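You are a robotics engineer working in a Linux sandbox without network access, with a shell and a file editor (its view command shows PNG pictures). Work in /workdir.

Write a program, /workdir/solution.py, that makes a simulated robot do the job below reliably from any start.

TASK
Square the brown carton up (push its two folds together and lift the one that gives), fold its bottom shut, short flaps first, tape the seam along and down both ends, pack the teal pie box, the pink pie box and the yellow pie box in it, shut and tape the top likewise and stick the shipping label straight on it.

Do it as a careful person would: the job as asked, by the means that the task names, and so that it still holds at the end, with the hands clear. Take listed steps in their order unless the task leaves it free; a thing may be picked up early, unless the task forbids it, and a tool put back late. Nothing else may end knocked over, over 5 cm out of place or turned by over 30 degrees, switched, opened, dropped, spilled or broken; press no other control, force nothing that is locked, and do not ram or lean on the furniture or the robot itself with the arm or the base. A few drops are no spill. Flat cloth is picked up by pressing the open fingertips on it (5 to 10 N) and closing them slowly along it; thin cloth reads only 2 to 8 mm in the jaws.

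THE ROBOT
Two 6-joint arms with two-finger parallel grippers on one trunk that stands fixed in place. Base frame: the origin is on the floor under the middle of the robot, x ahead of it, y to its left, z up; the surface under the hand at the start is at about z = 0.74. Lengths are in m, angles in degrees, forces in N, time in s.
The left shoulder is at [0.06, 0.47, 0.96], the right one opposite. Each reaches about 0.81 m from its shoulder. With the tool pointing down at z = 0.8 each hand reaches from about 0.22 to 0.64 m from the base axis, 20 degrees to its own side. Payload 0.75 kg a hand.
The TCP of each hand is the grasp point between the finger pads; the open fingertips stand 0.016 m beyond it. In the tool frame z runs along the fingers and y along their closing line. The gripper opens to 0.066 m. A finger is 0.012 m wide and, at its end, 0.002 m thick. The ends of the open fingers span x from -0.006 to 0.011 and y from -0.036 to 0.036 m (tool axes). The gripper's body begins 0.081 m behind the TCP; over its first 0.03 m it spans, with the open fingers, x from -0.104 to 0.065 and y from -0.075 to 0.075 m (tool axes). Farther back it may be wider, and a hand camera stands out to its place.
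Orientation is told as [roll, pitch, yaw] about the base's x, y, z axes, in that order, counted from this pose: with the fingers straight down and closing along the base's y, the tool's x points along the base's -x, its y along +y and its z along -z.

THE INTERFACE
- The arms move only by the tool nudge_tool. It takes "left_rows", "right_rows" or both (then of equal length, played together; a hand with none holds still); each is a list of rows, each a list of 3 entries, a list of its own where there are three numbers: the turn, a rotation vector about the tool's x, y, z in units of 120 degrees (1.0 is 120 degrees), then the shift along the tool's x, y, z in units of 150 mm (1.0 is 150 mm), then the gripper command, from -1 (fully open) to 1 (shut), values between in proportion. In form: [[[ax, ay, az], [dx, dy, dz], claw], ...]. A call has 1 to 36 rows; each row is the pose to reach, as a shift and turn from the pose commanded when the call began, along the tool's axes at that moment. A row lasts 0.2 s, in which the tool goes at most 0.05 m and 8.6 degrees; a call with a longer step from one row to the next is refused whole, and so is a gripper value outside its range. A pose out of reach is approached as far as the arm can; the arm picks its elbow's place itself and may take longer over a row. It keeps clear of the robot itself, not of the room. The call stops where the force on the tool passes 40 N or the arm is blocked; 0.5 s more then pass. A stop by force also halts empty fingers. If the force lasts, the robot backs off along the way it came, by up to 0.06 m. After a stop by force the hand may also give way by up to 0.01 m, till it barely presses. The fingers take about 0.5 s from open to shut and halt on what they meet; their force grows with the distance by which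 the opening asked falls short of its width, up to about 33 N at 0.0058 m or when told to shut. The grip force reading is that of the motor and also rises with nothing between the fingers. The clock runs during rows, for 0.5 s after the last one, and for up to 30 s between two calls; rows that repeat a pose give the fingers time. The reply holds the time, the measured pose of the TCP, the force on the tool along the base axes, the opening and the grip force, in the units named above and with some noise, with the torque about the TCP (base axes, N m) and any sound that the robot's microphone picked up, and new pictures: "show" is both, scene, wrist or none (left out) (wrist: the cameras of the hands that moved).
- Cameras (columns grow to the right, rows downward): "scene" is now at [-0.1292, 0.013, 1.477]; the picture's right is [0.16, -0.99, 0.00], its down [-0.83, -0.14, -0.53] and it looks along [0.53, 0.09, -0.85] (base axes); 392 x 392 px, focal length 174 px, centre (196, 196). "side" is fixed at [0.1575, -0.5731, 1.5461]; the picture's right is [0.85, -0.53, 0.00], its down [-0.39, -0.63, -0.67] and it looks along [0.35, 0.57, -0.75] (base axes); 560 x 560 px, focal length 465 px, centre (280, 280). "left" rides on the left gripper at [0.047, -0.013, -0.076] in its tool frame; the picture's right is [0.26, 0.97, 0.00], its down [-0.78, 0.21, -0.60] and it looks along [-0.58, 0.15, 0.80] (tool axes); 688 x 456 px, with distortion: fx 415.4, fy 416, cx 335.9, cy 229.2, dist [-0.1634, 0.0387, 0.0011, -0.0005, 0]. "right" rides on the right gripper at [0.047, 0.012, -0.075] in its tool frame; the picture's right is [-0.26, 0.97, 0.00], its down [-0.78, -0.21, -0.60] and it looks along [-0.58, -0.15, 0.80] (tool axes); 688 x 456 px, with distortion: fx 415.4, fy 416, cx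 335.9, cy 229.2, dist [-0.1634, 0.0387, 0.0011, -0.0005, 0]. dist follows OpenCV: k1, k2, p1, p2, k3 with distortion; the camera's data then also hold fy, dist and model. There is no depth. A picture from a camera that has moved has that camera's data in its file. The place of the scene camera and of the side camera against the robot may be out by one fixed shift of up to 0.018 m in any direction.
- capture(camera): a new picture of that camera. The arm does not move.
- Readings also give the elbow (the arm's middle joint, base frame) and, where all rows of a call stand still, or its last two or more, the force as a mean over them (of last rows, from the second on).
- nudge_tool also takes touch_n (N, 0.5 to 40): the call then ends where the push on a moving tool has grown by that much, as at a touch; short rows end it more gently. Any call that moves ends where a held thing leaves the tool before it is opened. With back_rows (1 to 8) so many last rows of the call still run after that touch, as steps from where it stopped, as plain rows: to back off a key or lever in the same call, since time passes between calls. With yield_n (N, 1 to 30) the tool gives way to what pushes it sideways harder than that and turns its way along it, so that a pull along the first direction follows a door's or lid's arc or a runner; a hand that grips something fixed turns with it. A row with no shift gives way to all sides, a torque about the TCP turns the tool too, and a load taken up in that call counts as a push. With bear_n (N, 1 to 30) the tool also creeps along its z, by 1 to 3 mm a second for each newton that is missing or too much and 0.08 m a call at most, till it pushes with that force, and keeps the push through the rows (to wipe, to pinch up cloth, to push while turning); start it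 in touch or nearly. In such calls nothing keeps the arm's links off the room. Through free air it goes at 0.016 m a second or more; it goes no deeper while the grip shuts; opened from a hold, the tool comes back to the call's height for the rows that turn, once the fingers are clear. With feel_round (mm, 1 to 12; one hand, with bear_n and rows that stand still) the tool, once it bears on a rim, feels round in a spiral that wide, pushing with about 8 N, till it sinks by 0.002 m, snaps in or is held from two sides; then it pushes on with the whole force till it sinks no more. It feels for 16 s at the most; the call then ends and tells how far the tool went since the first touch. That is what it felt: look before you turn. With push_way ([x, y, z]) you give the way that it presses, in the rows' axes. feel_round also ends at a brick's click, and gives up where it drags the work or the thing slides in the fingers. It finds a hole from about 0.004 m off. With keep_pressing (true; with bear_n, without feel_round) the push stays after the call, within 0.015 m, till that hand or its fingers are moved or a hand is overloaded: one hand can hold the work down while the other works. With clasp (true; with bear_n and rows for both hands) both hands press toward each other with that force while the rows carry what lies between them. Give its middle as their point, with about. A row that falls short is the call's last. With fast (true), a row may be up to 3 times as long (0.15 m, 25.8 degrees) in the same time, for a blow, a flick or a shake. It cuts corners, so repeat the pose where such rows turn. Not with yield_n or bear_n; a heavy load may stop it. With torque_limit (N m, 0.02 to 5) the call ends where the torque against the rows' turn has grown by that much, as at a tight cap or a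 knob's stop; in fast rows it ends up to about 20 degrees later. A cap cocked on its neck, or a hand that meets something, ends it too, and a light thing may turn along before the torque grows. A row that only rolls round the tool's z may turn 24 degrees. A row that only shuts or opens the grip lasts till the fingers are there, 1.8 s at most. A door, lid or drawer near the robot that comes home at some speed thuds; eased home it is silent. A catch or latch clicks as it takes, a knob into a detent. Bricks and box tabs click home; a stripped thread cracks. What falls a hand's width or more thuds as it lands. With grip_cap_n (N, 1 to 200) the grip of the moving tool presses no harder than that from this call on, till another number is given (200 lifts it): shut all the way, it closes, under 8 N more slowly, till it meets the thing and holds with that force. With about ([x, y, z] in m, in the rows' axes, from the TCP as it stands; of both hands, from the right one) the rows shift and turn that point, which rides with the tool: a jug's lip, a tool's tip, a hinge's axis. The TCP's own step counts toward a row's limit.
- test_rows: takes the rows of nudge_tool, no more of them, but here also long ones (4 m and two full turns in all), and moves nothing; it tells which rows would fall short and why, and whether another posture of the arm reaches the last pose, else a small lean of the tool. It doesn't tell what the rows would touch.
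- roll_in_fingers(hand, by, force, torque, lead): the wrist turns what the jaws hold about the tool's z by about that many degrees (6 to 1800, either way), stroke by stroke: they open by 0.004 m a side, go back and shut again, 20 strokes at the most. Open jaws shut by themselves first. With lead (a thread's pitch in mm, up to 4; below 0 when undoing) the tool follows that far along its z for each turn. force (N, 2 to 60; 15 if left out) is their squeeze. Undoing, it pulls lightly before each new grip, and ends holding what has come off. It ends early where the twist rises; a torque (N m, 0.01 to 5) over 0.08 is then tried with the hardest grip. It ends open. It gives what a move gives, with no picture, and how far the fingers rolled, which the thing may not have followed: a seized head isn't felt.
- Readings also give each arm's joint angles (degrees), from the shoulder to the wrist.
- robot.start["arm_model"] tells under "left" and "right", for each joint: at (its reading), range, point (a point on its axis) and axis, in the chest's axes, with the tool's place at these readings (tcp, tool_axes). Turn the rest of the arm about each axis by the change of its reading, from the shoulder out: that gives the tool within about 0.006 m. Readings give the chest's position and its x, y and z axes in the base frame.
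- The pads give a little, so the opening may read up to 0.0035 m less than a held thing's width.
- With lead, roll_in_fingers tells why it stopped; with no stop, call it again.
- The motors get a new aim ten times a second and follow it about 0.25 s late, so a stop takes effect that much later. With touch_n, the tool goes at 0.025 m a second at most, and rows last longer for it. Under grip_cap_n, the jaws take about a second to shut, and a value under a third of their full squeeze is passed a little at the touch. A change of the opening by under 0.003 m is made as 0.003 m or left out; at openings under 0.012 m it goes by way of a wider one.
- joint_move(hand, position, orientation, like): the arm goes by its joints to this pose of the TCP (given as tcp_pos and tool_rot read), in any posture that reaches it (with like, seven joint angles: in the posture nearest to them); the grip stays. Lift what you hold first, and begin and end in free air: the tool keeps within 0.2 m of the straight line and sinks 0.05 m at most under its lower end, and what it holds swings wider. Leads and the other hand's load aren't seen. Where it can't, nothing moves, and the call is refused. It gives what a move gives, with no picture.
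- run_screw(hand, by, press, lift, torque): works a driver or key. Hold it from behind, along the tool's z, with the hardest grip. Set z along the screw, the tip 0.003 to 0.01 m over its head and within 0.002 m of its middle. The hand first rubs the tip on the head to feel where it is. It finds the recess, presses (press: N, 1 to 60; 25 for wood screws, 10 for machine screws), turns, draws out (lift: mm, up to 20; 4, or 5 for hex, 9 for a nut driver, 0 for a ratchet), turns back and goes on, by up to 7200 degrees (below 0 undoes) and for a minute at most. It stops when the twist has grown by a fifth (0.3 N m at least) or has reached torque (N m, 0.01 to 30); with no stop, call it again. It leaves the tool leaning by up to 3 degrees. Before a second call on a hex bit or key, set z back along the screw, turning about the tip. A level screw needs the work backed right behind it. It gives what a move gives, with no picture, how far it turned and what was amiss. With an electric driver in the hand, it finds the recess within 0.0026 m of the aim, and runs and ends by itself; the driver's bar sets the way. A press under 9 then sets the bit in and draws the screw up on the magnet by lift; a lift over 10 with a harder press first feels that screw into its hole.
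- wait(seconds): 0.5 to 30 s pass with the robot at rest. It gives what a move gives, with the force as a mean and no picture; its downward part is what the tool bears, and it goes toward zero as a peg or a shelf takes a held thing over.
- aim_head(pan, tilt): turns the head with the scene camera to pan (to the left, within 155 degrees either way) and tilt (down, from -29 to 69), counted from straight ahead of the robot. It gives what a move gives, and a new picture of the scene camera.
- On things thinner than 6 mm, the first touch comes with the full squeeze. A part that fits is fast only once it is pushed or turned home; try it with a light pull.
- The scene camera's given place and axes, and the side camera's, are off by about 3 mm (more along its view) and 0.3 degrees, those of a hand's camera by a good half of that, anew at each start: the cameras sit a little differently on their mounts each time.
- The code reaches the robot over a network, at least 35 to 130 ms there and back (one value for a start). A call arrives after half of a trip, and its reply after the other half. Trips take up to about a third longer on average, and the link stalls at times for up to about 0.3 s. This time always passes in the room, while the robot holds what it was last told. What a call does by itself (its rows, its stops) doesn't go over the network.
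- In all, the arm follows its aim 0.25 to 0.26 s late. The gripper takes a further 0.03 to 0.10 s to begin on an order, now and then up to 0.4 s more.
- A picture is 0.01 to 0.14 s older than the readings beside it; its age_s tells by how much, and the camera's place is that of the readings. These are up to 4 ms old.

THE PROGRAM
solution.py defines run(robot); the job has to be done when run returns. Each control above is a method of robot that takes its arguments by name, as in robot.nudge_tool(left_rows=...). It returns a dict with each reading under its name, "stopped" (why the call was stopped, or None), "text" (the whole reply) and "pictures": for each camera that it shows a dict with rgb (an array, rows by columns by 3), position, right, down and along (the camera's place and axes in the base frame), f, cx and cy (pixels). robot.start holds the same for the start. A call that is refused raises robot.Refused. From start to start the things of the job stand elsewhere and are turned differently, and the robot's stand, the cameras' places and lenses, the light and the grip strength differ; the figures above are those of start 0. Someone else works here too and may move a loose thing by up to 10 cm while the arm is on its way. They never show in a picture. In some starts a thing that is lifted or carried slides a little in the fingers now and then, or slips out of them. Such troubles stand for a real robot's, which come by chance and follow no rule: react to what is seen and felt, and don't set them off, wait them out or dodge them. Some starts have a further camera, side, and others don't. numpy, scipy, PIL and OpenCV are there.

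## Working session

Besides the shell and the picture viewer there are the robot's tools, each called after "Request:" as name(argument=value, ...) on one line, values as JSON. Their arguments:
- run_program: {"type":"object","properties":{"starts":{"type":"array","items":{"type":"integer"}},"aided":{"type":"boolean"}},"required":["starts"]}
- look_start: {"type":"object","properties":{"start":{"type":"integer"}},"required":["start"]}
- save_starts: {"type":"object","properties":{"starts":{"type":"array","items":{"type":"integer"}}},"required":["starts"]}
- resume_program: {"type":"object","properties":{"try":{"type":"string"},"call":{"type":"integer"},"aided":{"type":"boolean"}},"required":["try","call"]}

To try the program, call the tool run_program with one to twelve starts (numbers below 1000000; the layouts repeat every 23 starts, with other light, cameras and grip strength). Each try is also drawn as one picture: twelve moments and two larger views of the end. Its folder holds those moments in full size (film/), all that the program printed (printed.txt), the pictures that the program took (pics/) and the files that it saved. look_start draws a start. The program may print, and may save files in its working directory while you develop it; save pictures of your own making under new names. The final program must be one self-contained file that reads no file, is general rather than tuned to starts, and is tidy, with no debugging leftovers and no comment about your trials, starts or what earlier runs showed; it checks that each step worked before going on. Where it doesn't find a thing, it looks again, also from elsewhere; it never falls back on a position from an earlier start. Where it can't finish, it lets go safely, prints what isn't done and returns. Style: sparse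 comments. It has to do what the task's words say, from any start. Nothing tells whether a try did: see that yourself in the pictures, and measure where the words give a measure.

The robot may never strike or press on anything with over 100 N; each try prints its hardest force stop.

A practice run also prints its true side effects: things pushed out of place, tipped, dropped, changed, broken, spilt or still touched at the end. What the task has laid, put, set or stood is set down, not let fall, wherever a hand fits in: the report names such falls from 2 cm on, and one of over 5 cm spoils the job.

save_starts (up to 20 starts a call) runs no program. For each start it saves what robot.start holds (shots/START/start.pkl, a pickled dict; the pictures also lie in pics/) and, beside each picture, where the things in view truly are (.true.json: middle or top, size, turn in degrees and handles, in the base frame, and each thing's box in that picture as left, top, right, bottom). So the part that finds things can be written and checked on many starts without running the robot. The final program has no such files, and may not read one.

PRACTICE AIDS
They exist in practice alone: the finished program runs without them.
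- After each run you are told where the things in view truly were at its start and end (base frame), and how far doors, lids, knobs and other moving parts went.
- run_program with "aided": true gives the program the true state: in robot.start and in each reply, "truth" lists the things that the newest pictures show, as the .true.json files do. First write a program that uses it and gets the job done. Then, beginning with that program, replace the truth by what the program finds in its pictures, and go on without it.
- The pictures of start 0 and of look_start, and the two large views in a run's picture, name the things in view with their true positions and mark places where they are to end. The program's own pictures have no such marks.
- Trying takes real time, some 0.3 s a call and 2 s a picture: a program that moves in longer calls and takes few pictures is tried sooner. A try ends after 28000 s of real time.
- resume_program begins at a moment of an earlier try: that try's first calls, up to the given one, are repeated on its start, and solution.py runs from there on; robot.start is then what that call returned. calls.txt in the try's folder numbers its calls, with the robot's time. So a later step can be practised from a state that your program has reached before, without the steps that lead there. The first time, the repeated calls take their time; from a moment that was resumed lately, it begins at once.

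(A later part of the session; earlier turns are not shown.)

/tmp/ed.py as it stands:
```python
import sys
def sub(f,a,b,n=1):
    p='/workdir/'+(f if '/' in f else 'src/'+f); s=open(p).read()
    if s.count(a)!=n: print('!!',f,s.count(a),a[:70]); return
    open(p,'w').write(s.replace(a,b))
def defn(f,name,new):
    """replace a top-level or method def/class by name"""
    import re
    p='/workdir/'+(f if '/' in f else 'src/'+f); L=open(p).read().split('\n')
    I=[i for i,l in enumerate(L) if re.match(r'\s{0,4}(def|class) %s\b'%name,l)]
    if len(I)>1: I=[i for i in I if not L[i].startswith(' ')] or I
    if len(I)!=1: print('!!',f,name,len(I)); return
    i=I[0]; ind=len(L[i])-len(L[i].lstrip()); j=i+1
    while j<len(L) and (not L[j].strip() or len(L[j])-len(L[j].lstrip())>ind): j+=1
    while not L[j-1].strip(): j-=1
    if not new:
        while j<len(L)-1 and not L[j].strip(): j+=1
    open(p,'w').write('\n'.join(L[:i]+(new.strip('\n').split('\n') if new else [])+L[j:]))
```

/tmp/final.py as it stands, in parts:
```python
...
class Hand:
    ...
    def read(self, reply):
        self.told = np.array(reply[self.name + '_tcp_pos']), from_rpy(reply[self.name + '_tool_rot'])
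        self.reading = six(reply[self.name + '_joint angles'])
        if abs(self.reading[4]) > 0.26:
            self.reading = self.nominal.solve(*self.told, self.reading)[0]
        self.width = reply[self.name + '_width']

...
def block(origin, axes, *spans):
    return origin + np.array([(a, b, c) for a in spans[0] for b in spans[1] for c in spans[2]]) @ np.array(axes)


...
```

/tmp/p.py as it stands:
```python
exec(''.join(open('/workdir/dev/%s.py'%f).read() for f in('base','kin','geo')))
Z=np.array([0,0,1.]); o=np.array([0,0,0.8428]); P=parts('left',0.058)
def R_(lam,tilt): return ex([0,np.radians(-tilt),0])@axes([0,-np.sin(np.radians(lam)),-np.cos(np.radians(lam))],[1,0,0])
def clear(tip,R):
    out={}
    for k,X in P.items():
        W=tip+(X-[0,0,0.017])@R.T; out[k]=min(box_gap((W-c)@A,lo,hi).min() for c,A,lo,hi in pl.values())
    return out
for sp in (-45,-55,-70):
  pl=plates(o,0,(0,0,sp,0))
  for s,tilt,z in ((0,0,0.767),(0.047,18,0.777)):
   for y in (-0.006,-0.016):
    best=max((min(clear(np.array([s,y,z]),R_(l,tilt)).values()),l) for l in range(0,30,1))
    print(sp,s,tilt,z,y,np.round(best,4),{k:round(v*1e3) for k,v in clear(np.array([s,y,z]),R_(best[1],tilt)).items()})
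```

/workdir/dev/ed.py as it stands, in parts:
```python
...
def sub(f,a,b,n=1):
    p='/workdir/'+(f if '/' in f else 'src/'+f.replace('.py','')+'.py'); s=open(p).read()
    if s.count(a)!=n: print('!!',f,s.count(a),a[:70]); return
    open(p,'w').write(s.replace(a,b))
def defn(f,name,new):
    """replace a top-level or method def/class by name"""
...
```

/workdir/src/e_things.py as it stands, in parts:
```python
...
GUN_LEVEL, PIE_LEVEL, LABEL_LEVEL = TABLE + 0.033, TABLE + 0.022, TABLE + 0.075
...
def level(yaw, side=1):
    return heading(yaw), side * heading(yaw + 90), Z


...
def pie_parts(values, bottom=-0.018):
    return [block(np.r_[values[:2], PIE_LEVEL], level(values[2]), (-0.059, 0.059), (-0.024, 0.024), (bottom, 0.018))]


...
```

```bash
cd /workdir && ls src && sed -n 1,90p src/e_things.py
```

```text
a_base.py
b_motion.py
c_vision.py
d_carton.py
e_things.py
f_bot.py
g_survey.py
h_square.py
i_fold.py
j_tape.py
k_pack.py
l_label.py
m_main.py
# ---------------------------------------------------------------- the other things

GUN_LEVEL, PIE_LEVEL, LABEL_LEVEL = TABLE + 0.033, TABLE + 0.022, TABLE + 0.075
LABEL_LENGTH, LABEL_BAND = 0.114, 0.019


def level(yaw, side=1):
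    return heading(yaw), side * heading(yaw + 90), Z


def gun_parts(roller, axes):
    """Roll and handle. From the roller's middle the axes run forward, toward the roll and along the roller."""
    ring = [(0.0545 * cos(a) - 0.1045, 0.0545 * sin(a) + 0.06, z) for a in range(0, 360, 20) for z in (-0.025, 0.024)]
    bar = [(u, 0.033 + w * s, z * t) for w, z in ((0.0114, 0.007), (0.009, 0.0118), (0.004, 0.014))
           for u in (-0.2945, -0.1645) for s in (-1, 1) for t in (-1, 1)]
    return [roller + np.array(points) @ np.array(axes) for points in (ring, bar)]


def lying_gun(values):
    return gun_parts(np.r_[values[:2], GUN_LEVEL], level(values[2]))


def pie_parts(values, bottom=-0.018):
    return [block(np.r_[values[:2], PIE_LEVEL], level(values[2]), (-0.059, 0.059), (-0.024, 0.024), (bottom, 0.018))]


def pie_lid(values):
    """A pie box is recognised by its lid, since its sides may lie in deep shade."""
    return pie_parts(values, 0.017)


def label_parts(values):
    """The label's white part, from the middle of its free edge."""
    z = values[3] if len(values) > 3 else LABEL_LEVEL
    return [block(np.r_[values[:2], z], level(values[2]), (0, LABEL_LENGTH - LABEL_BAND), (-0.038, 0.038), (-0.0002, 0))]


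def gun_blocks(values):
    spans = [((-0.16, -0.05), (0.005, 0.115), (0, 0.06)), ((-0.165, 0.012), (-0.015, 0.05), (0, 0.06)),
             ((-0.295, -0.165), (0.022, 0.044), (0, 0.047))]
    return [block(np.r_[values[:2], TABLE], level(values[2]), *span) for span in spans]


def tray_blocks(gun):
    return [block(np.r_[gun[:2], TABLE], level(gun[2]), (-0.312, 0.028), (-0.031, 0.129), (0, 0.011))]


def feeder_blocks(label):
    return [block(np.r_[label[:2], TABLE], level(label[2]), *span) for span in
            (((0.02, 0.145), (-0.06, 0.06), (0, 0.075)), ((0, 0.02), (-0.038, 0.038), (0.055, 0.075)))]


@dataclass(frozen=True)
class Kind:
    """What a thing looks like: shape(x, y, yaw), its tint, its yaws and how well its outline has to match."""
    shape: object
    tint: Tint
    yaws: range
    match: float = 0.33


FLAT = Kind(lambda values: Lying(*values, 2).parts(), BROWN, range(-175, 0, 8))
GUN = Kind(lying_gun, BROWN, range(-60, 61, 10))
LABEL = Kind(label_parts, WHITE, range(-50, 51, 10), 0.6)
PIES = {name: Kind(pie_lid, tint, range(0, 180, 15)) for name, tint in PIE_TINTS.items()}


def confirm(view, kind, place):
    """The thing's exact (x, y, yaw) near a place, or None if its edges don't show there."""
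    found = fit(kind.shape, place, [0.02, 0.02, 8], [view], kind.tint, (0.012, 0.006, 0.003, 0.002))
    shown = view.inside(view.pixel(np.concatenate(kind.shape(found.values)))).mean()
    return found.values if found.match > kind.match and shown > 0.7 and (found.doubt < [0.004, 0.004, 3]).all() else None


def find(view, kind, middle, reach, ignore=()):
    """Searches the table within reach of a point, but not the parts to be ignored; returns (x, y, yaw) or None."""
    top = np.concatenate(kind.shape(ZERO))[:, 2].max()
    region = block(np.r_[middle[:2], 0], np.eye(3), (-reach, reach), (-reach, reach), (TABLE, top))
    inside = view.silhouette([region]) > view.silhouette(view.ahead(ignore))
    votes = np.where(inside, evidence(view, kind.tint), -1).astype(np.float32)
    place = middle
    for limit in (reach, 0.02):
        score, place = search(view, votes, kind.shape, [(*place[:2], yaw) for yaw in kind.yaws], limit, 0.006)
    return confirm(view, kind, place) if score > 0.5 else None


def label_on_feeder(view, middle):
    """Searches for a white field with a red band at its end and the dark feeder at its sides."""
    spots = np.r_[middle, LABEL_LEVEL] + grid(-0.22, 0.1, -0.2, 0.2, 0.005)
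```

```bash
cd /workdir && sed -n 60,175p src/g_survey.py && cat src/k_pack.py
```

```text
    def mount(shift, turn):
        return np.r_[[shift] * 3, np.radians([turn] * 3)]

    arm = np.r_[np.radians([0.7, 0.4, 0.4, 2, 2, 2]), mount(0.002, 0.15), np.radians([0.3, 0.3])]
    found = fit(shape, np.r_[bot.carton.values[:3], np.zeros(34)], np.r_[0.02, 0.02, 3, mount(0.012, 0.3), arm, arm],
                views, BROWN, (0.045, 0.025, 0.012, 0.006, 0.003, 0.002), 0.0003)
    shape(found.values)
    return found


def calibrate(bot):
    before = survey(bot)
    views = [view for hand in bot.hands.values() for view in calibration_views(bot, hand)]
    after = bot.view('scene')
    place = find_flat(after)
    need(place is not None and abs((place - bot.carton.values[:3]) / [0.003, 0.003, 1]).max() < 1, 'the carton was moved')
    found = solve_calibration(bot, [before, after] + views)
    need(found.match > 0.7, 'the cameras do not agree on the carton')
    bot.carton, bot.edge, bot.before = Lying(*found.values[:3], 2), table_edge(after), after


def seek(bot, name, what, finder, spots, tilt):
    """Looks for a thing with a hand's camera, at one spot after the other."""
    for spot in spots:
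        bot.face(name, np.r_[spot, TABLE + 0.03], 0.42, tilt=tilt)
        place = finder(bot.view(name), spot)
        if place is not None:
            return place
    raise Trouble('the %s was not found' % what)


def find_gun(bot):
    def finder(view, spot):
        return find(view, GUN, np.add(spot, (0.08, 0)), 0.26, bot.carton.parts())

    bot.gun = seek(bot, 'right', 'tape gun', finder, [(0.42, -0.52), (0.42, -0.62), (0.47, -0.42), (0.34, -0.45)], -20)
    bot.things['gun'] = gun_blocks(bot.gun)


def find_label(bot):
    bot.label = seek(bot, 'left', 'label', label_on_feeder, [(0.66, 0.13), (0.62, 0.24), (0.62, 0.02), (0.56, 0.13)], 20)
    bot.things['feeder'] = feeder_blocks(bot.label)


def note_pies(bot, spot, reach):
    """Notes the unpacked pie boxes that the left camera shows round a spot, and returns their colours."""
    view, seen = bot.view('left'), set()
    for colour in PIES:
        place = None if colour in bot.packed else find(view, PIES[colour], spot, reach, bot.carton.parts())
        if place is not None:
            bot.pies[colour], bot.things[colour] = place, pie_parts(place)
            seen.add(colour)
    return seen


def find_pies(bot):
    wanted = set(PIES) - set(bot.packed)
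    for tilt, spot in product((-20, 15), ((0.44, 0.2), (0.42, 0.29), (0.42, 0.08), (0.52, 0.2), (0.34, 0.2), (0.45, -0.1))):
        bot.face('left', np.r_[spot, PIE_LEVEL], 0.42, tilt=tilt)
        wanted -= note_pies(bot, spot, 0.24)
        if not wanted:
            return
    raise Trouble('the %s pie box was not found' % min(wanted))


def find_things(bot):
    find_gun(bot)
    find_pies(bot)
    find_label(bot)
    bot.things.pop('unknown', None)


# ---------------------------------------------------------------- looking at the carton

def refit(views, guess):
    """The carton that the views show near the guess, and a score up to 1."""
    found = fit(lambda values: guess.like(*values).parts(), guess.values, guess.spread, views, BROWN, wobble=0.003)
    carton = guess.like(*found.values)
    parts = carton.parts()
    whole = [view for view in views if view.depth(np.concatenate(parts)).min() > 0.02]
    return found.match - 2 * np.mean([misfit(view, parts, BROWN) for view in whole]), carton


def flap_scores(view, flaps, others):
    """How well each of the flaps fills the carton's silhouette, and how clearly its rim shows."""
    votes = evidence(view, BROWN) * (view.hidden == 0) * ~grown(view.silhouette(others + view.clutter), 0.002 * view.scale)
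    shade, scores = np.log(view.light), []
    for flap in flaps:
        rim = np.linspace(flap[2:4].mean(0), flap[6:].mean(0), 30)
        pixels = view.pixel(rim)
        across = unit(pixels[-1] - pixels[0])[::-1] * [1, -1] * view.blur / 2
        contrast = np.ptp(sample(shade, np.array([pixels - across, pixels, pixels + across])), axis=0)
        shown = view.inside(pixels) & (sample(view.hidden, pixels[None])[0] < 0.3) & ~view.screened(rim, others)
        filled = votes[view.silhouette([flap]) > 0].sum() / view.scale ** 2
        scores.append(np.mean((np.minimum(contrast / 0.3, 1) - 0.4) * shown) + filled / 0.004)
    return np.array(scores)


def scan_flaps(views, carton, expected):
    """Turns one flap after the other to where the views show it."""
    flaps = list(carton.flaps)
    for i in (FAR, NEAR, LEFT, RIGHT):
        if i in (LEFT, RIGHT) and max(flaps[FAR], flaps[NEAR]) > 25:
            flaps[i] = 89
            continue
        angles = np.arange(0 if carton.inverted or i in (LEFT, RIGHT) else -60, 91, 2)
        choices = [carton.with_flaps(*flaps[:i], angle, *flaps[i + 1:]).parts() for angle in angles]
        turned = [parts.pop(3 * i + 1) for parts in choices]
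        scores = sum(flap_scores(view, turned, choices[0]) for view in views)
        flaps[i] = angles[np.argmax(scores - 0.5 * np.tanh(abs(angles - expected[i]) / 30))]
    return carton.with_flaps(*flaps)


def recognise(views, guess):
    score, carton = refit(views, guess)
# ---------------------------------------------------------------- turning back and packing

def turn_back(bot):
    """Lifts the carton between both hands and turns it on to its taped bottom."""
    if not bot.carton.inverted:
        return
    carton = bot.carton
    x, y, line = max(0.385, bot.edge + 0.075), -0.11, 100
    keys = [(carton.x, carton.y, TABLE + 0.11, carton.yaw - 28, 0, 30), (x, y, TABLE + 0.19, line, 0, 10),
            (x, y, TABLE + 0.19, line, -90, 0), (x, y, TABLE + 0.19, line, -180, -10),
            (x, y, TABLE + 0.11, line, -180, -35), (x, y, TABLE + 0.087, line, -180, -35)]
    between_hands(bot, keys, Standing(x, y, line - 31, 180 - carton.corner, 0, 0, 0, 0, inverted=False))
    need(not bot.carton.inverted, 'the carton did not turn over')


def packing_place(bot):
    """Near the pie boxes, but with room for the hand that picks them."""
    nearest_pie = min(place[1] for place in bot.pies.values())
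    return max(0.345, bot.edge + 0.045), np.clip(nearest_pie - 0.162, -0.056, -0.04), 0


def open_for_packing(bot):
    """Turns the carton across, and bends its right long flap outward to make room for the gripper."""
    find_pies(bot)
    goal = packing_place(bot)
    for _ in range(3):
        bot.carton = bot.carton.facing(0)
        if near_to(bot.carton, goal, (0.012, 0.012, 7)):
            break
        via = [(goal[0] + 0.01, min(goal[1], -0.1), 0)] if abs(bot.carton.yaw) > 15 else []
        slide(bot, goal, partial(flap_pinch, side=1, along=-0.078), via)
    carton = bot.carton
    if carton.flaps[FAR] > -33:
        bend_flap(bot, -97, -50)
        need(bot.carton.flaps[FAR] <= -33, 'the flap did not stay open')
    if bot.carton.flaps[LEFT] > 6:
        raise_short(bot)
        need(bot.carton.flaps[LEFT] <= 8, 'a short flap leans into the carton')


def raise_short(bot):
    """The right hand holds the far flap while the left one pushes the left short flap back upright."""
    carton = bot.carton

    def push(angle, gap=0.0, force=0.0):
        edge, normal = flap_axes(carton.a, angle)
        spot = carton.at(LONG / 2, -0.01, -0.004) + edge * 0.05 - normal * (0.004 + gap)
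        return tip(spot, leaning(30, carton.yaw - 20, True), 0, normal * force)

    pinch(bot, 'right', flap_pinch(carton, 1, along=-0.078))
    start = push(carton.flaps[LEFT], 0.022)
    bot.travel('left', start.back(0.06).up(0.02), [start, push(-25)])
    bot.go(step=0.015, left=start)
    bot.follow(left=[push(angle, force=2) for angle in np.linspace(carton.flaps[LEFT], -24, 12)],
               right=[bot.right.aim.pushing(-carton.a * force - 2 * Z) for force in (0, 0.7, 1.4, 2)])
    bot.go(step=0.01, left=push(0, 0.02), right=bot.right.aim.pushing())
    bot.carton = carton.with_flaps(left=0)
    bot.withdraw(left=ZERO)
    let_go(bot, 'right')
    look(bot, *HANDS)


def bend_flap(bot, to, rest):
    """The left hand holds the near flap while the right one bends the far flap to an angle and back to its rest."""
    carton = bot.carton
    angles = [(carton.flaps[FAR],), (to,), (rest,)]
    path = sweep_of(lambda angle: flap_pinch(carton, 1, angle, -0.078), angles)
    pinch(bot, 'right', flap_pinch(carton, 1, along=-0.078), path)
    pinch(bot, 'left', flap_pinch(carton, -1, along=0.05, lean=-15), check=False)
    bot.follow(right=path, left=[bot.left.aim.pushing(-2 * Z)])
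    bot.carton = carton.with_flaps(far=rest)
    for name in HANDS:
        let_go(bot, name)
    look(bot, *HANDS)


def pie_hold(centre, yaw, tilt=0.0, lean=7, w=0.0):
    """The jaws across a pie box, the camera toward yaw; tilt turns the box about its length."""
    axes = about(heading(yaw), tilt)
    return tip(centre + axes @ (0.003 * Z - 0.003 * heading(yaw)), axes @ leaning(lean, yaw + 180, True), w)


def holds_pie(bot):
    return bot.left.w == 0 and 0.03 < bot.left.width < 0.052


def sight_pie(bot, colour):
    """Looks at a pie box from close above, and returns the heading of the camera that suits taking it."""
    for _ in range(3):
        place = bot.pies[colour]
        centre = np.r_[place[:2], PIE_LEVEL]

        def merit(yaw):
            aim = pie_hold(centre, yaw, w=0.066)
            free = clearance(bot.left.balls(bot.left.posture(aim)), bot.obstacles('table', 'feeder', *PIES))
            return min(free, 0.012) + 0.1 * min(bot.left.ease([aim]), 0.2) - abs(nearest(yaw, 90) - 90) / 1e5

        yaw = max((place[2], place[2] + 180), key=merit)
        above = pie_hold(centre + 0.12 * Z + 0.04 * heading(yaw), yaw, lean=-8, w=0.066)
        bot.travel('left', above, [pie_hold(centre, yaw)])
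        if colour not in note_pies(bot, place, 0.16):
            find_pies(bot)
        elif norm(bot.pies[colour][:2] - place[:2]) < 0.02:
            return yaw
    raise Trouble('the %s pie box was not seen from close by' % colour)


def round_pie(bot, colour, toward):
    """The open fingers on either side of a pie box, set off and tilted as far as its neighbours require."""
    place = bot.pies[colour]
    centre, yaw = np.r_[place[:2], PIE_LEVEL], nearest(place[2], toward, 180)
    loose = [bot.things[name][0] for name in PIES if name in bot.things]
    firm = bot.obstacles('table', *PIES) + bot.things[colour]

    def grasp(tilt, shift, w):
        return pie_hold(centre + heading(yaw + 90) * shift, yaw, tilt, w=w)

    def merit(how):
        points = gripper_points(grasp(*how))
        return min(clearance((points + 0.013 * Z, 0), loose), clearance((points, 0), firm)) - abs(how[0]) / 1e4

    return grasp(*max(product(range(-15, 16, 5), np.linspace(-0.008, 0.008, 9), (0.054, 0.06, 0.066)), key=merit))


def take_pie(bot, colour):
    toward = sight_pie(bot, colour)
    bot.go(hold=1, left=round_pie(bot, colour, toward).up(0.04).opened(0.066))
    closer = fit(pie_lid, bot.pies[colour], (0.004, 0.004, 2), [bot.view('left')], PIE_TINTS[colour], (0.005, 0.003, 0.002))
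    need(closer.match > 0.4, 'the %s pie box has been moved' % colour)
    bot.pies[colour], bot.things[colour] = closer.values, pie_parts(closer.values)
    aim = round_pie(bot, colour, toward)
    bot.go(hold=1, left=aim.back(0.026))
    bot.settle('left', tries=2)
    bot.go(step=0.008, hold=1, left=aim)
    bot.settle('left', within=0.002, tries=2, limit=0.008)
    bot.grip('left', 0, 5, grip_cap_n=6)
    need(holds_pie(bot), 'the fingers missed the %s pie box' % colour)
    bot.left.carry(1.0, (bot.things.pop(colour)[0] - aim.p) @ aim.R)
    return bot.left.aim


def in_carton(carton, along, far, height, tilt, lean, w=0.0):
    """The left hand's aim for a pie box whose middle is at that height over the table."""
    centre = carton.at(along, far) * [1, 1, 0] + Z * (TABLE + height)
    return pie_hold(centre, carton.yaw + 90, tilt, lean, w)


def way_in(along, height, tilt):
    return [(0, -0.1, 0.215, 0, 18), (0, -0.005, 0.215, 0, 18), (0, 0.004, 0.19, 0, 16), (along, 0.005, 0.12, tilt, 7),
            (along, 0.005, height, tilt, 7)]


def part_pies(bot):
    """Pushes the two boxes in the carton toward its ends."""
    inside, way = partial(in_carton, bot.carton), way_in(-0.004, 0.022, 0)
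    bot.travel('left', inside(*way[1]), [inside(*key) for key in way[1:]])
    still_there(bot)
    bot.follow(left=sweep_of(inside, way[1:]))
    bot.settle('left', within=0.003)
    bot.follow(left=[inside(*way[-1], w) for w in np.linspace(0.02, 0.066, 7)])
    for along in (0.013, -0.013, 0):
        bot.go(step=0.005, hold=1, left=inside(along, *way[-1][1:], 0.066))
    bot.follow(left=sweep_of(partial(inside, w=0.04), way[::-1]))


def pack_pie(bot, colour):
    along, height, tilt = ((0.05, 0.0335, -18), (-0.05, 0.0335, 18), (0, 0.0225, 0))[len(bot.packed)]
    inside, way = partial(in_carton, bot.carton), way_in(along, height + 0.02, tilt)
    taken = take_pie(bot, colour)
    try:
        bot.go(step=0.012, left=taken.up(0.04))
        bot.go(left=taken.up(0.17))
        still_there(bot)
        bot.travel('left', inside(*way[0]), [inside(*key) for key in way])
        bot.follow(left=sweep_of(inside, way[:4]))
        bot.settle('left')
        bot.go(step=0.02, left=inside(*way[4]))
        bot.settle('left')
        bot.go(step=0.007, hold=1, left=inside(along, 0.005, height, tilt, 7))
        need(holds_pie(bot), 'the %s pie box slipped out of the fingers' % colour)
    except Trouble:
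        put_pie_back(bot, taken)
        raise
    bot.left.carry()
    bot.grip('left', 0.057)
    bot.follow(left=sweep_of(partial(inside, w=0.057), way[::-1]))


def put_pie_back(bot, taken):
    hand = bot.left
    bot.go(step=0.02, left=hand.aim.up(max(0, TABLE + 0.22 - hand.tip[2])))
    if holds_pie(bot):
        bot.go(left=taken.up(0.2))
        bot.go(left=taken.up(0.03))
        bot.go(step=0.007, hold=1, left=taken.up(0.002))


def look_inside(bot):
    views, carton = look(bot, *HANDS)[1:], bot.carton
    floor = block(carton.at(0, 0, -HEIGHT), (carton.a, carton.far, Z), (-0.1, 0.1), (-0.07, 0.07), (0, 0.05))
    bot.packed = [colour for colour, tint in PIE_TINTS.items() if sum(view.area(tint, [floor]) for view in views) > 1.5e-4]


def pack_pies(bot):
    for _ in range(5):
        look_inside(bot)
        if len(bot.packed) == len(PIES):
            return
        open_for_packing(bot)
        if len(bot.packed) == 2:
            part_pies(bot)
        pack_pie(bot, next(colour for colour in PIES if colour not in bot.packed))
    raise Trouble('the pie boxes are not all in the carton')


def ready_top(bot):
    """Bends the opened flap back, and turns the carton to where it is shut."""
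    carton = bot.carton.facing(0)
    if min(carton.flaps[FAR], carton.flaps[NEAR]) < -25:
        look(bot, *HANDS)
        bot.carton = bot.carton.facing(0)
        bend_flap(bot, 17, -6)
    bot.carton = bot.carton.facing(WORK[2] - 180)
    if not near_to(bot.carton, (*WORK[:2], WORK[2] - 180), (0.03, 0.03, 12)):
        slide(bot, (*WORK[:2], WORK[2] - 180), partial(flap_pinch, side=1), [(bot.carton.x + 0.015, -0.1, bot.carton.yaw)])
    bring_to_work(bot)
```

```bash
cd /workdir && cat dev/pies.py; cat dev/p.py; cat dev/lib.py; grep -n "pie_parts\|pie_lid\|PIES\b\|PIE_LEVEL\|bot.pies" src/*.py | grep -v k_pack; sed -n '/^def fit/,/^def /p' src/c_vision.py
```

```text
exec(open('/workdir/dev/lib.py').read())
import re
def cases():
    C=[]
    for d in sorted(glob.glob('/workdir/runs/08*')+glob.glob('/workdir/runs/09[01]*')):
        run=d.split('/')[-1]
        if not os.path.exists(d+'/log.txt'): continue
        F={}
        for m in re.finditer(r'c(\d+) find (teal|pink|yellow) (-?\d+) (-?\d+) (-?[\d.]+) ',open(d+'/log.txt').read()): F.setdefault(int(m[1]),{})[m[2]]=np.array([int(m[3])/1e3,int(m[4])/1e3,float(m[5])])
        for c in list(F)[:1]+list(F)[-2:]:
            v=load(run,'%04d_'%c)
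            if v: C.append((run,v[0],F[c]))
    for c in (641,643,645): C.append(('091_start14x',load('091_start14','%04d_'%c)[0],{'yellow':np.array([.286,.108,80.5])}))
    return C
if __name__=='__main__':
    S={k:[] for k in PIES}
    for run,v,F in cases():
        for k,pl in F.items():
            m=v.silhouette(pie_lid(pl))>0; sh=v.share(replace(PIE_TINTS[k],fill=0))
            S[k].append((round(search(v,evidence(v,PIE_TINTS[k]).astype(np.float32),pie_lid,[pl],.01,.006)[0],2),round(float(np.percentile(sh[m],85)),3),run[:3]+'/'+run[9:]+'/'+v.file[1:4]))
    for k in S: print(k,len(S[k]),np.percentile([s[1] for s in S[k]],(0,5,50)),' '.join('%.2f,%.2f:%s'%s for s in sorted(S[k])[:9]))
PLAN = dict(row=None, n=0, drops=0, guns=0); _send2 = Mover.send; _take2 = take_pie; _ffg = find_fallen_gun; _rec = recover_gun; _tg2 = take_gun; _att = attempt
def take_pie(bot, colour):
    r = _take2(bot, colour); PLAN['n'] += 1
    if MODE == 'pie' and PLAN['n'] == PLAN.setdefault('which', RNG.integers(1, 4)): PLAN['row'] = int(RNG.integers(12, 28))
    return r
def take_gun(bot):
    _tg2(bot)
    if MODE == 'gun':
        PLAN['guns'] += 1; PLAN['row'] = int(RNG.integers(1, 14))
        if PLAN['guns'] > 4: raise Stop
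def send(s, rows, options):
    name = 'left' if MODE == 'pie' else 'right'
    if PLAN['row'] is None or name not in rows[0] or DRY: return _send2(s, rows, options)
    if PLAN['row'] >= len(rows): PLAN['row'] -= len(rows); return _send2(s, rows, options)
    k = PLAN['row']; PLAN['row'] = None; w = 0.054 if MODE == 'pie' else 0.036
    rows = rows[:k] + [{name: (*r[name][:2], w)} for r in (rows[k:k + 2] + rows[-1:])[:2]]
    with suppress(Trouble): _send2(s, rows, options)
    with suppress(Trouble): _send2(s, [{name: (*s.hands[name].sent, 0)}] * 2, {})
    for h in s.hands.values(): h.halt()
    log('DROP', s.hands[name].now.p); raise Trouble('dropped')
Mover.send = send
_look2 = look
def look(bot, *a, **k):
    try: return _look2(bot, *a, **k)
    finally:
        if MODE == 'pie' and TROUBLES[0] > PLAN['drops'] and PLAN['n']: PLAN['drops'] = TROUBLES[0]; log('PIES', ['%s y%.0f t%d' % ((t['centre'] * 1e3).astype(int), t['yaw'], t['tilt']) for t in TRUTH['pie box']])
def find_fallen_gun(bot):
    TAG[0] = 'recover'; r = None
    try: r = _ffg(bot); return r
    finally: t = TRUTH['red tape gun'][0]; log('FALLEN', r and (r[0], round(r[1]), int(r[2])), '| true', t['centre'], round(t['yaw']), t['tilt'])
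def recover_gun(bot):
    _rec(bot); log('RECOVERED')
def run(robot):
    global RNG, MODE; seed = int(robot.start['left_tcp_pos'][0] * 1e4); RNG = np.random.default_rng(seed); MODE = 'pie'
    stages(Bot(Spy(robot)), troubles=6)
import sys,glob,pickle,os,time
sys.path.insert(0,'/workdir/dev'); from truths import truths
for _f in sorted(glob.glob('/workdir/src/*.py')): exec(compile(open(_f).read(),_f,'exec'))
np.set_printoptions(precision=4,suppress=True,linewidth=200)
def shot(s):
    st=pickle.load(open('/workdir/shots/%d/start.pkl'%s,'rb')); hs=[Hand(h,st) for h in HANDS]; v=View('scene',st['pictures']['scene'])
    sp=[h.spheres() for h in hs]; v.balance(table_white([v]),np.concatenate([a for a,_ in sp]),np.concatenate([r for _,r in sp])); return st,v
def draw(v,parts=None,tint=BROWN,k=1,span=None,crop=None,gain=1.2):
    im=np.clip(v.rgb[...,::-1]*gain,0,255).astype(np.uint8); im[v.hidden>0.5,0]=120
    im=cv2.resize(im,None,fx=k,fy=k,interpolation=cv2.INTER_CUBIC); P=lambda p:tuple(int(round(((c+0.5)*k-0.5)*16)) for c in p)
    if parts is not None and v.depth(np.concatenate(parts)).min()>0.02:
        sp,n=v.outline(parts)
        if len(sp):
            px=v.pixel(spot_points(np.concatenate(parts),sp)); m,g,o=v.edges(px,n,span or v.blur*1.5,tint)
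            for a,b,c,d in zip(px,m,g,o):
                cv2.circle(im,P(a),20,(0,255,0) if c else (0,0,255) if d else (255,255,0),-1,cv2.LINE_AA,4)
                if c: cv2.line(im,P(a),P(b),(255,0,255),1,cv2.LINE_AA,4)
    if crop is not None:
        c=v.pixel(crop[0]); x,y=int(c[0]*k),int(c[1]*k); w,h=crop[1]; im=cv2.copyMakeBorder(im,h,h,w,w,0)[y+h//2:y+h//2+h,x+w//2:x+w//2+w]
    return im
def sheet(I,cols,f='/tmp/m.png',names=None):
    h=max(i.shape[0] for i in I); w=max(i.shape[1] for i in I); I=[cv2.copyMakeBorder(i,0,h-i.shape[0],0,w-i.shape[1],0) for i in I]
    for i,n in zip(I,names or []): cv2.putText(i,str(n),(3,14),0,.5,(0,255,255))
    I+=[I[0]*0]*(-len(I)%cols); cv2.imwrite(f,np.vstack([np.hstack(I[k:k+cols]) for k in range(0,len(I),cols)]))

def load(run,pat=''):
    V=[]
    for f in sorted(glob.glob('/workdir/runs/%s/v/*%s*.pkl'%(run,pat))):
        d=pickle.load(open(f,'rb')); v=View.__new__(View); v.__dict__.update(d['view']); v.rgb=cv2.imdecode(v.rgb,1); v.hidden=np.zeros(v.rgb.shape[:2],np.float32); v.truth=d['truth']; v.file=os.path.basename(f); v.carton=d['carton']; v.white=d['white']
        if not hasattr(v,'arms'):
            b=state(run,'cal'); v.arms=[]
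            if v.name in HANDS: h=b.hands[v.name]; h.reading=v.reading; b.place(v); v.arms=h.bodies()
        if v.name in v.white: v.balance(v.white[v.name])
        if v.name=='scene' and os.path.exists('/workdir/runs/%s/calibrate.state'%run):
            e=state(run,'calibrate').edge; v.hidden[v.silhouette([box((e,e),(-1,1),(TABLE-.25,TABLE))])>0]=1
        if 'clutter' not in d['view'] or not v.clutter:
            th=state(run,'find_things').things if os.path.exists('/workdir/runs/%s/find_things.state'%run) else {}; v.clutter=v.ahead(th.get('gun',[])+th.get('yellow',[]))
        V.append(v)
    return V
def unpack_state(o):
    if isinstance(o, tuple) and len(o) == 3 and isinstance(o[0], str) and o[0] == '@':
        c = globals()[o[1]]; x = c.__new__(c); x.__dict__.update(unpack_state(o[2])); return x
    if isinstance(o, dict): return {k: unpack_state(v) for k, v in o.items()}
    return o
def state(run,name):
    n,d=pickle.load(open('/workdir/runs/%s/%s.state'%(run,name),'rb')); bot=Bot.__new__(Bot); bot.__dict__.update(unpack_state(d)); bot.left,bot.right=bot.hands['left'],bot.hands['right']
    import copy
    for h in bot.hands.values():
        if not hasattr(h,'nominal'): h.arm.base=np.eye(3); h.nominal=copy.deepcopy(h.arm)
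    return bot
def resid(v,parts,tint=BROWN,span=3):
    sp,n=v.outline(parts); px=v.pixel(spot_points(np.concatenate(parts),sp)); m,g,o=v.edges(px,n,span,tint); r=((m-px)*n).sum(1); return r[g],g.sum(),(g|o).sum()
src/e_things.py:3:GUN_LEVEL, PIE_LEVEL, LABEL_LEVEL = TABLE + 0.033, TABLE + 0.022, TABLE + 0.075
src/e_things.py:23:def pie_parts(values, bottom=-0.018):
src/e_things.py:24:    return [block(np.r_[values[:2], PIE_LEVEL], level(values[2]), (-0.059, 0.059), (-0.024, 0.024), (bottom, 0.018))]
src/e_things.py:27:def pie_lid(values):
src/e_things.py:29:    return pie_parts(values, 0.017)
src/e_things.py:65:PIES = {name: Kind(pie_lid, tint, range(0, 180, 15)) for name, tint in PIE_TINTS.items()}
src/g_survey.py:108:    for colour in PIES:
src/g_survey.py:109:        place = None if colour in bot.packed else find(view, PIES[colour], spot, reach, bot.carton.parts())
src/g_survey.py:111:            bot.pies[colour], bot.things[colour] = place, pie_parts(place)
src/g_survey.py:117:    wanted = set(PIES) - set(bot.packed)
src/g_survey.py:119:        bot.face('left', np.r_[spot, PIE_LEVEL], 0.42, tilt=tilt)
def fit(shape, guess, spread, views, tint, reaches=(0.02, 0.01, 0.005, 0.003), wobble=0.001):
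    """Fits the parameters of shape(values), a list of convex parts, to the tint's edges in the views.

    reaches: how far to look for an edge, round by round. wobble: how far a camera's place may be off.
    """
    guess, spread, n = np.array(guess, float), np.array(spread, float), len(guess)
    x = np.zeros(n + 2 * len(views))
    hessian, match, count = np.eye(len(x)), 0.0, 0
    for reach in reaches:
        parts, found, expected = shape(guess + x[:n] * spread), [], 0
        for k, view in enumerate(views):
            corners = np.concatenate(parts)
            if view.depth(corners).min() < 0.02:
                continue
            spots, normals = view.outline(parts)
            if len(spots) < 4:
                continue
            points = spot_points(corners, spots)
            scale = view.f[0] / np.median(view.depth(points))
            span = float(np.clip(reach * scale, 2, 90))
            shift = x[n + 2 * k:n + 2 * k + 2] * wobble * scale
            pixels, good, open_ = view.edges(view.pixel(points) + shift, normals, span, tint)
            expected += (good | open_).sum()
            if good.any():
                found.append((k, view, spots[good], normals[good], pixels[good], scale, max(0.6, span / 6)))
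        if not found:
            return Fit(guess, spread, 0.0, 0)

        def misses(x):
            corners = np.concatenate(shape(guess + x[:n] * spread))
            return np.concatenate([
                ((view.pixel(spot_points(corners, spots)) + x[n + 2 * k:n + 2 * k + 2] * wobble * scale - pixels)
                 * normals).sum(1) / noise for k, view, spots, normals, pixels, scale, noise in found])

        worth = np.concatenate([np.full(len(f[2]), min(1, 30 / len(f[2]))) for f in found])
        for _ in range(2):
            miss = misses(x)
            J = np.column_stack([(misses(x + 1e-3 * e) - miss) / 1e-3 for e in np.eye(len(x))])
            step = np.zeros(len(x))
            for tolerance in (8, 4, 2, 1.5, 1.5):
                weighted = J.T * (worth / (1 + ((miss + J @ step) / tolerance) ** 2))
                hessian = weighted @ J + np.eye(len(x))
                step = -np.linalg.solve(hessian, weighted @ miss + x)
            x = x + step
        count = int((abs(misses(x)) < 2).sum())
        match = count / max(expected, 1)
    return Fit(guess + x[:n] * spread, np.sqrt(np.diag(np.linalg.inv(hessian)))[:n] * spread, match, count)


def evidence(view, tint):
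```

```bash
cd /workdir && export OMP_NUM_THREADS=1 && cat > /tmp/e1.py <<'EOF'
exec(open('/workdir/dev/ed.py').read())
defn('e_things.py','pie_parts','''def pie_parts(values, depth=None):
    """From x, y and yaw, and a 1 after them if the box lies on its side."""
    width, height = (0.036, 0.048) if sum(values[3:]) > 0.5 else (0.048, 0.036)
    return [block(np.r_[values[:2], PIE_LEVEL - 0.018 + height], level(values[2]), (-0.059, 0.059),
                  (-width / 2, width / 2), (-(depth or height), 0))]
''')
sub('e_things.py','return pie_parts(values, 0.017)','return pie_parts(values, 0.001)')
EOF
cat dev/ed.py | head -30; python3 /tmp/e1.py; sed -n 20,36p src/e_things.py; ls runs/100_start3/v | sed -n 1,200p | tr '\n' ' ' | cut -c1-3000; grep -n "pie\|PIES\|find \|DROP" runs/100_start3/log.txt | cut -c1-200 | tail -30
```

```text
import sys
def sub(f,a,b,n=1):
    p='/workdir/'+(f if '/' in f else 'src/'+f.replace('.py','')+'.py'); s=open(p).read()
    if s.count(a)!=n: print('!!',f,s.count(a),a[:70]); return
    open(p,'w').write(s.replace(a,b))
def defn(f,name,new):
    """replace a top-level or method def/class by name"""
    import re
    p='/workdir/'+(f if '/' in f else 'src/'+f.replace('.py','')+'.py'); L=open(p).read().split('\n')
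    I=[i for i,l in enumerate(L) if re.match(r'\s{0,4}(def|class) %s\b'%name,l)]
    if len(I)>1: I=[i for i in I if not L[i].startswith(' ')] or I
    if len(I)!=1: print('!!',f,name,len(I)); return
    i=I[0]; ind=len(L[i])-len(L[i].lstrip()); j=i+1
    while j<len(L) and (not L[j].strip() or len(L[j])-len(L[j].lstrip())>ind): j+=1
    while not L[j-1].strip(): j-=1
    if not new:
        while j<len(L)-1 and not L[j].strip(): j+=1
    open(p,'w').write('\n'.join(L[:i]+(new.strip('\n').split('\n') if new else [])+L[j:]))
    return gun_parts(np.r_[values[:2], GUN_LEVEL], level(values[2]))


def pie_parts(values, depth=None):
    """From x, y and yaw, and a 1 after them if the box lies on its side."""
    width, height = (0.036, 0.048) if sum(values[3:]) > 0.5 else (0.048, 0.036)
    return [block(np.r_[values[:2], PIE_LEVEL - 0.018 + height], level(values[2]), (-0.059, 0.059),
                  (-width / 2, width / 2), (-(depth or height), 0))]


def pie_lid(values):
    """A pie box is recognised by its lid, since its sides may lie in deep shade."""
    return pie_parts(values, 0.001)


def label_parts(values):
    """The label's white part, from the middle of its free edge."""
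0006_calibrate_scene.pkl 0009_calibrate_left.pkl 0012_calibrate_left.pkl 0015_calibrate_left.pkl 0018_calibrate_left.pkl 0021_calibrate_left.pkl 0024_calibrate_left.pkl 0027_calibrate_left.pkl 0031_calibrate_right.pkl 0034_calibrate_right.pkl 0037_calibrate_right.pkl 0040_calibrate_right.pkl 0043_calibrate_right.pkl 0046_calibrate_right.pkl 0049_calibrate_right.pkl 0051_calibrate_scene.pkl 0053_find_things_right.pkl 0055_find_things_left.pkl 0057_find_things_left.pkl 0060_square_up_scene.pkl 0071_square_up_scene.pkl 0072_square_up_left.pkl 0073_square_up_right.pkl 0080_square_up_scene.pkl 0109_square_up_scene.pkl 0110_square_up_left.pkl 0111_square_up_right.pkl 0113_square_up_scene.pkl 0117_square_up_scene.pkl 0118_square_up_right.pkl 0136_square_up_scene.pkl 0137_square_up_left.pkl 0138_square_up_right.pkl 0142_turn_over_scene.pkl 0153_turn_over_scene.pkl 0154_turn_over_left.pkl 0155_turn_over_right.pkl 0157_bottom_shorts_scene.pkl 0181_bottom_shorts_scene.pkl 0182_bottom_shorts_left.pkl 0183_bottom_shorts_right.pkl 0185_bottom_shorts_scene.pkl 0204_bottom_shorts_scene.pkl 0205_bottom_shorts_left.pkl 0206_bottom_shorts_right.pkl 0211_bring_to_work_scene.pkl 0221_bring_to_work_scene.pkl 0222_bring_to_work_left.pkl 0223_bring_to_work_right.pkl 0225_shut_tape_scene.pkl 0245_shut_tape_scene.pkl 0246_shut_tape_left.pkl 0259_shut_tape_scene.pkl 0260_shut_tape_right.pkl 0262_shut_tape_right.pkl 0264_shut_tape_right.pkl 0273_shut_tape_right.pkl 0274_shut_tape_scene.pkl 0275_shut_tape_scene.pkl 0316_shut_tape_right.pkl 0319_shut_tape_scene.pkl 0320_shut_tape_left.pkl 0321_shut_tape_right.pkl 0323_shut_tape_right.pkl 0327_turn_back_scene.pkl 0344_turn_back_scene.pkl 0345_turn_back_left.pkl 0346_turn_back_right.pkl 0349_pack_pies_scene.pkl 0350_pack_pies_left.pkl 0351_pack_pies_right.pkl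 0353_open_for_packing_left.pkl 0355_open_for_packing_scene.pkl 0364_open_for_packing_scene.pkl 0365_open_for_packing_left.pkl 0366_open_for_packing_right.pkl 0368_open_for_packing_scene.pkl 0386_open_for_packing_scene.pkl 0387_open_for_packing_left.pkl 0388_open_for_packing_right.pkl 0390_open_for_packing_left.pkl 0392_open_for_packing_left.pkl 0399_open_for_packing_scene.pkl 0413_open_for_packing_scene.pkl 0414_open_for_packing_left.pkl 0415_open_for_packing_right.pkl 0417_open_for_packing_left.pkl 0419_open_for_packing_left.pkl 0421_open_for_packing_left.pkl 0427_open_for_packing_scene.pkl 0438_open_for_packing_scene.pkl 0439_open_for_packing_left.pkl 0440_open_for_packing_right.pkl 0443_pack_pies_scene.pkl 0444_pack_pies_left.pkl 0445_pack_pies_right.pkl 0447_open_for_packing_left.pkl 0449_open_for_packing_left.pkl 0451_open_for_packing_left.pkl 0459_open_for_packing_scene.pkl 0460_open_for_packing_left.pkl 0461_open_for_packing_right.pkl 0464_pack_pies_scene.pkl 0465_pack_pies_left.pkl 0466_pack_pies_right.pkl 0468_open_for_packing_left.pkl 0470_open_for_packing_left.pkl 0472_open_for_packing_left.pkl 0480_open_for_packing_scene.pkl 0481_open_for_packing_left.pkl 0482_
64:c419 find yellow 440 281 168 m0.79 | err 1 0 -0.10
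67:c430 DROP [0.3725 0.1093 0.9878]
70:c440 PIES ['[404 -41 765] y-90 t0', '[405 150 768] y-45 t90', '[438 280 762] y-12 t0']
71:c445 look pack_pies s0.89 | exp 346 -39 -0.45 92 -48 2 0 2 | got 346 -39 -0.45 92 -48 2 2 2 | true 348 -41 -0.10 93 -46 0.20 1 -0 1.00
73:c447 find pink 411 154 135 m0.46 | err 5 3 -0.69
74:c447 find yellow 438 281 168 m1.00 | err -0 -0 -0.31
76:c449 find pink 411 154 135 m0.48 | err 5 4 -0.80
77:c449 find yellow None m0.21 | err None
79:c451 TROUBLE open_for_packing the pink pie box has been moved [2365, 2322, 2684, 2282]
81:c461 PIES ['[404 -41 765] y-90 t0', '[405 150 768] y-45 t90', '[438 280 762] y-12 t0']
82:c466 look pack_pies s0.88 | exp 347 -39 -0.50 92 -48 2 2 2 | got 347 -39 -0.48 92 -48 2 2 2 | true 348 -41 -0.10 93 -46 0.20 1 -0 1.00
84:c468 find pink 411 154 135 m0.46 | err 5 3 -0.68
85:c468 find yellow 438 280 168 m1.00 | err -1 -0 -0.37
87:c470 find pink 410 155 135 m0.48 | err 5 4 -0.73
88:c470 find yellow None m0.15 | err None
90:c472 TROUBLE open_for_packing the pink pie box has been moved [2365, 2322, 2684, 2282]
92:c482 PIES ['[404 -41 765] y-90 t0', '[405 150 768] y-45 t90', '[438 280 762] y-12 t0']
93:c487 look pack_pies s0.89 | exp 346 -38 -0.47 92 -48 2 2 2 | got 347 -38 -0.45 92 -48 2 2 2 | true 348 -41 -0.10 93 -46 0.20 1 -0 1.00
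95:c489 find pink 411 154 135 m0.46 | err 5 3 -0.79
96:c489 find yellow 438 280 168 m1.00 | err -0 -0 -0.35
98:c491 find pink 410 155 135 m0.48 | err 4 4 -0.73
99:c491 find yellow None m0.18 | err None
101:c493 TROUBLE open_for_packing the pink pie box has been moved [2365, 2322, 2684, 2282]
103:c503 PIES ['[404 -41 765] y-90 t0', '[405 150 768] y-45 t90', '[438 280 762] y-12 t0']
104:c508 look pack_pies s0.88 | exp 346 -39 -0.47 92 -48 2 2 2 | got 346 -39 -0.46 92 -48 2 2 2 | true 348 -41 -0.10 93 -46 0.20 1 -0 1.00
106:c510 find pink 411 154 135 m0.46 | err 5 3 -0.65
107:c510 find yellow 438 281 168 m1.00 | err -1 -0 -0.38
109:c512 find pink 410 154 135 m0.48 | err 5 4 -0.72
110:c512 find yellow None m0.21 | err None
112:c514 TROUBLE open_for_packing the pink pie box has been moved [2365, 2322, 2684, 2282]
```

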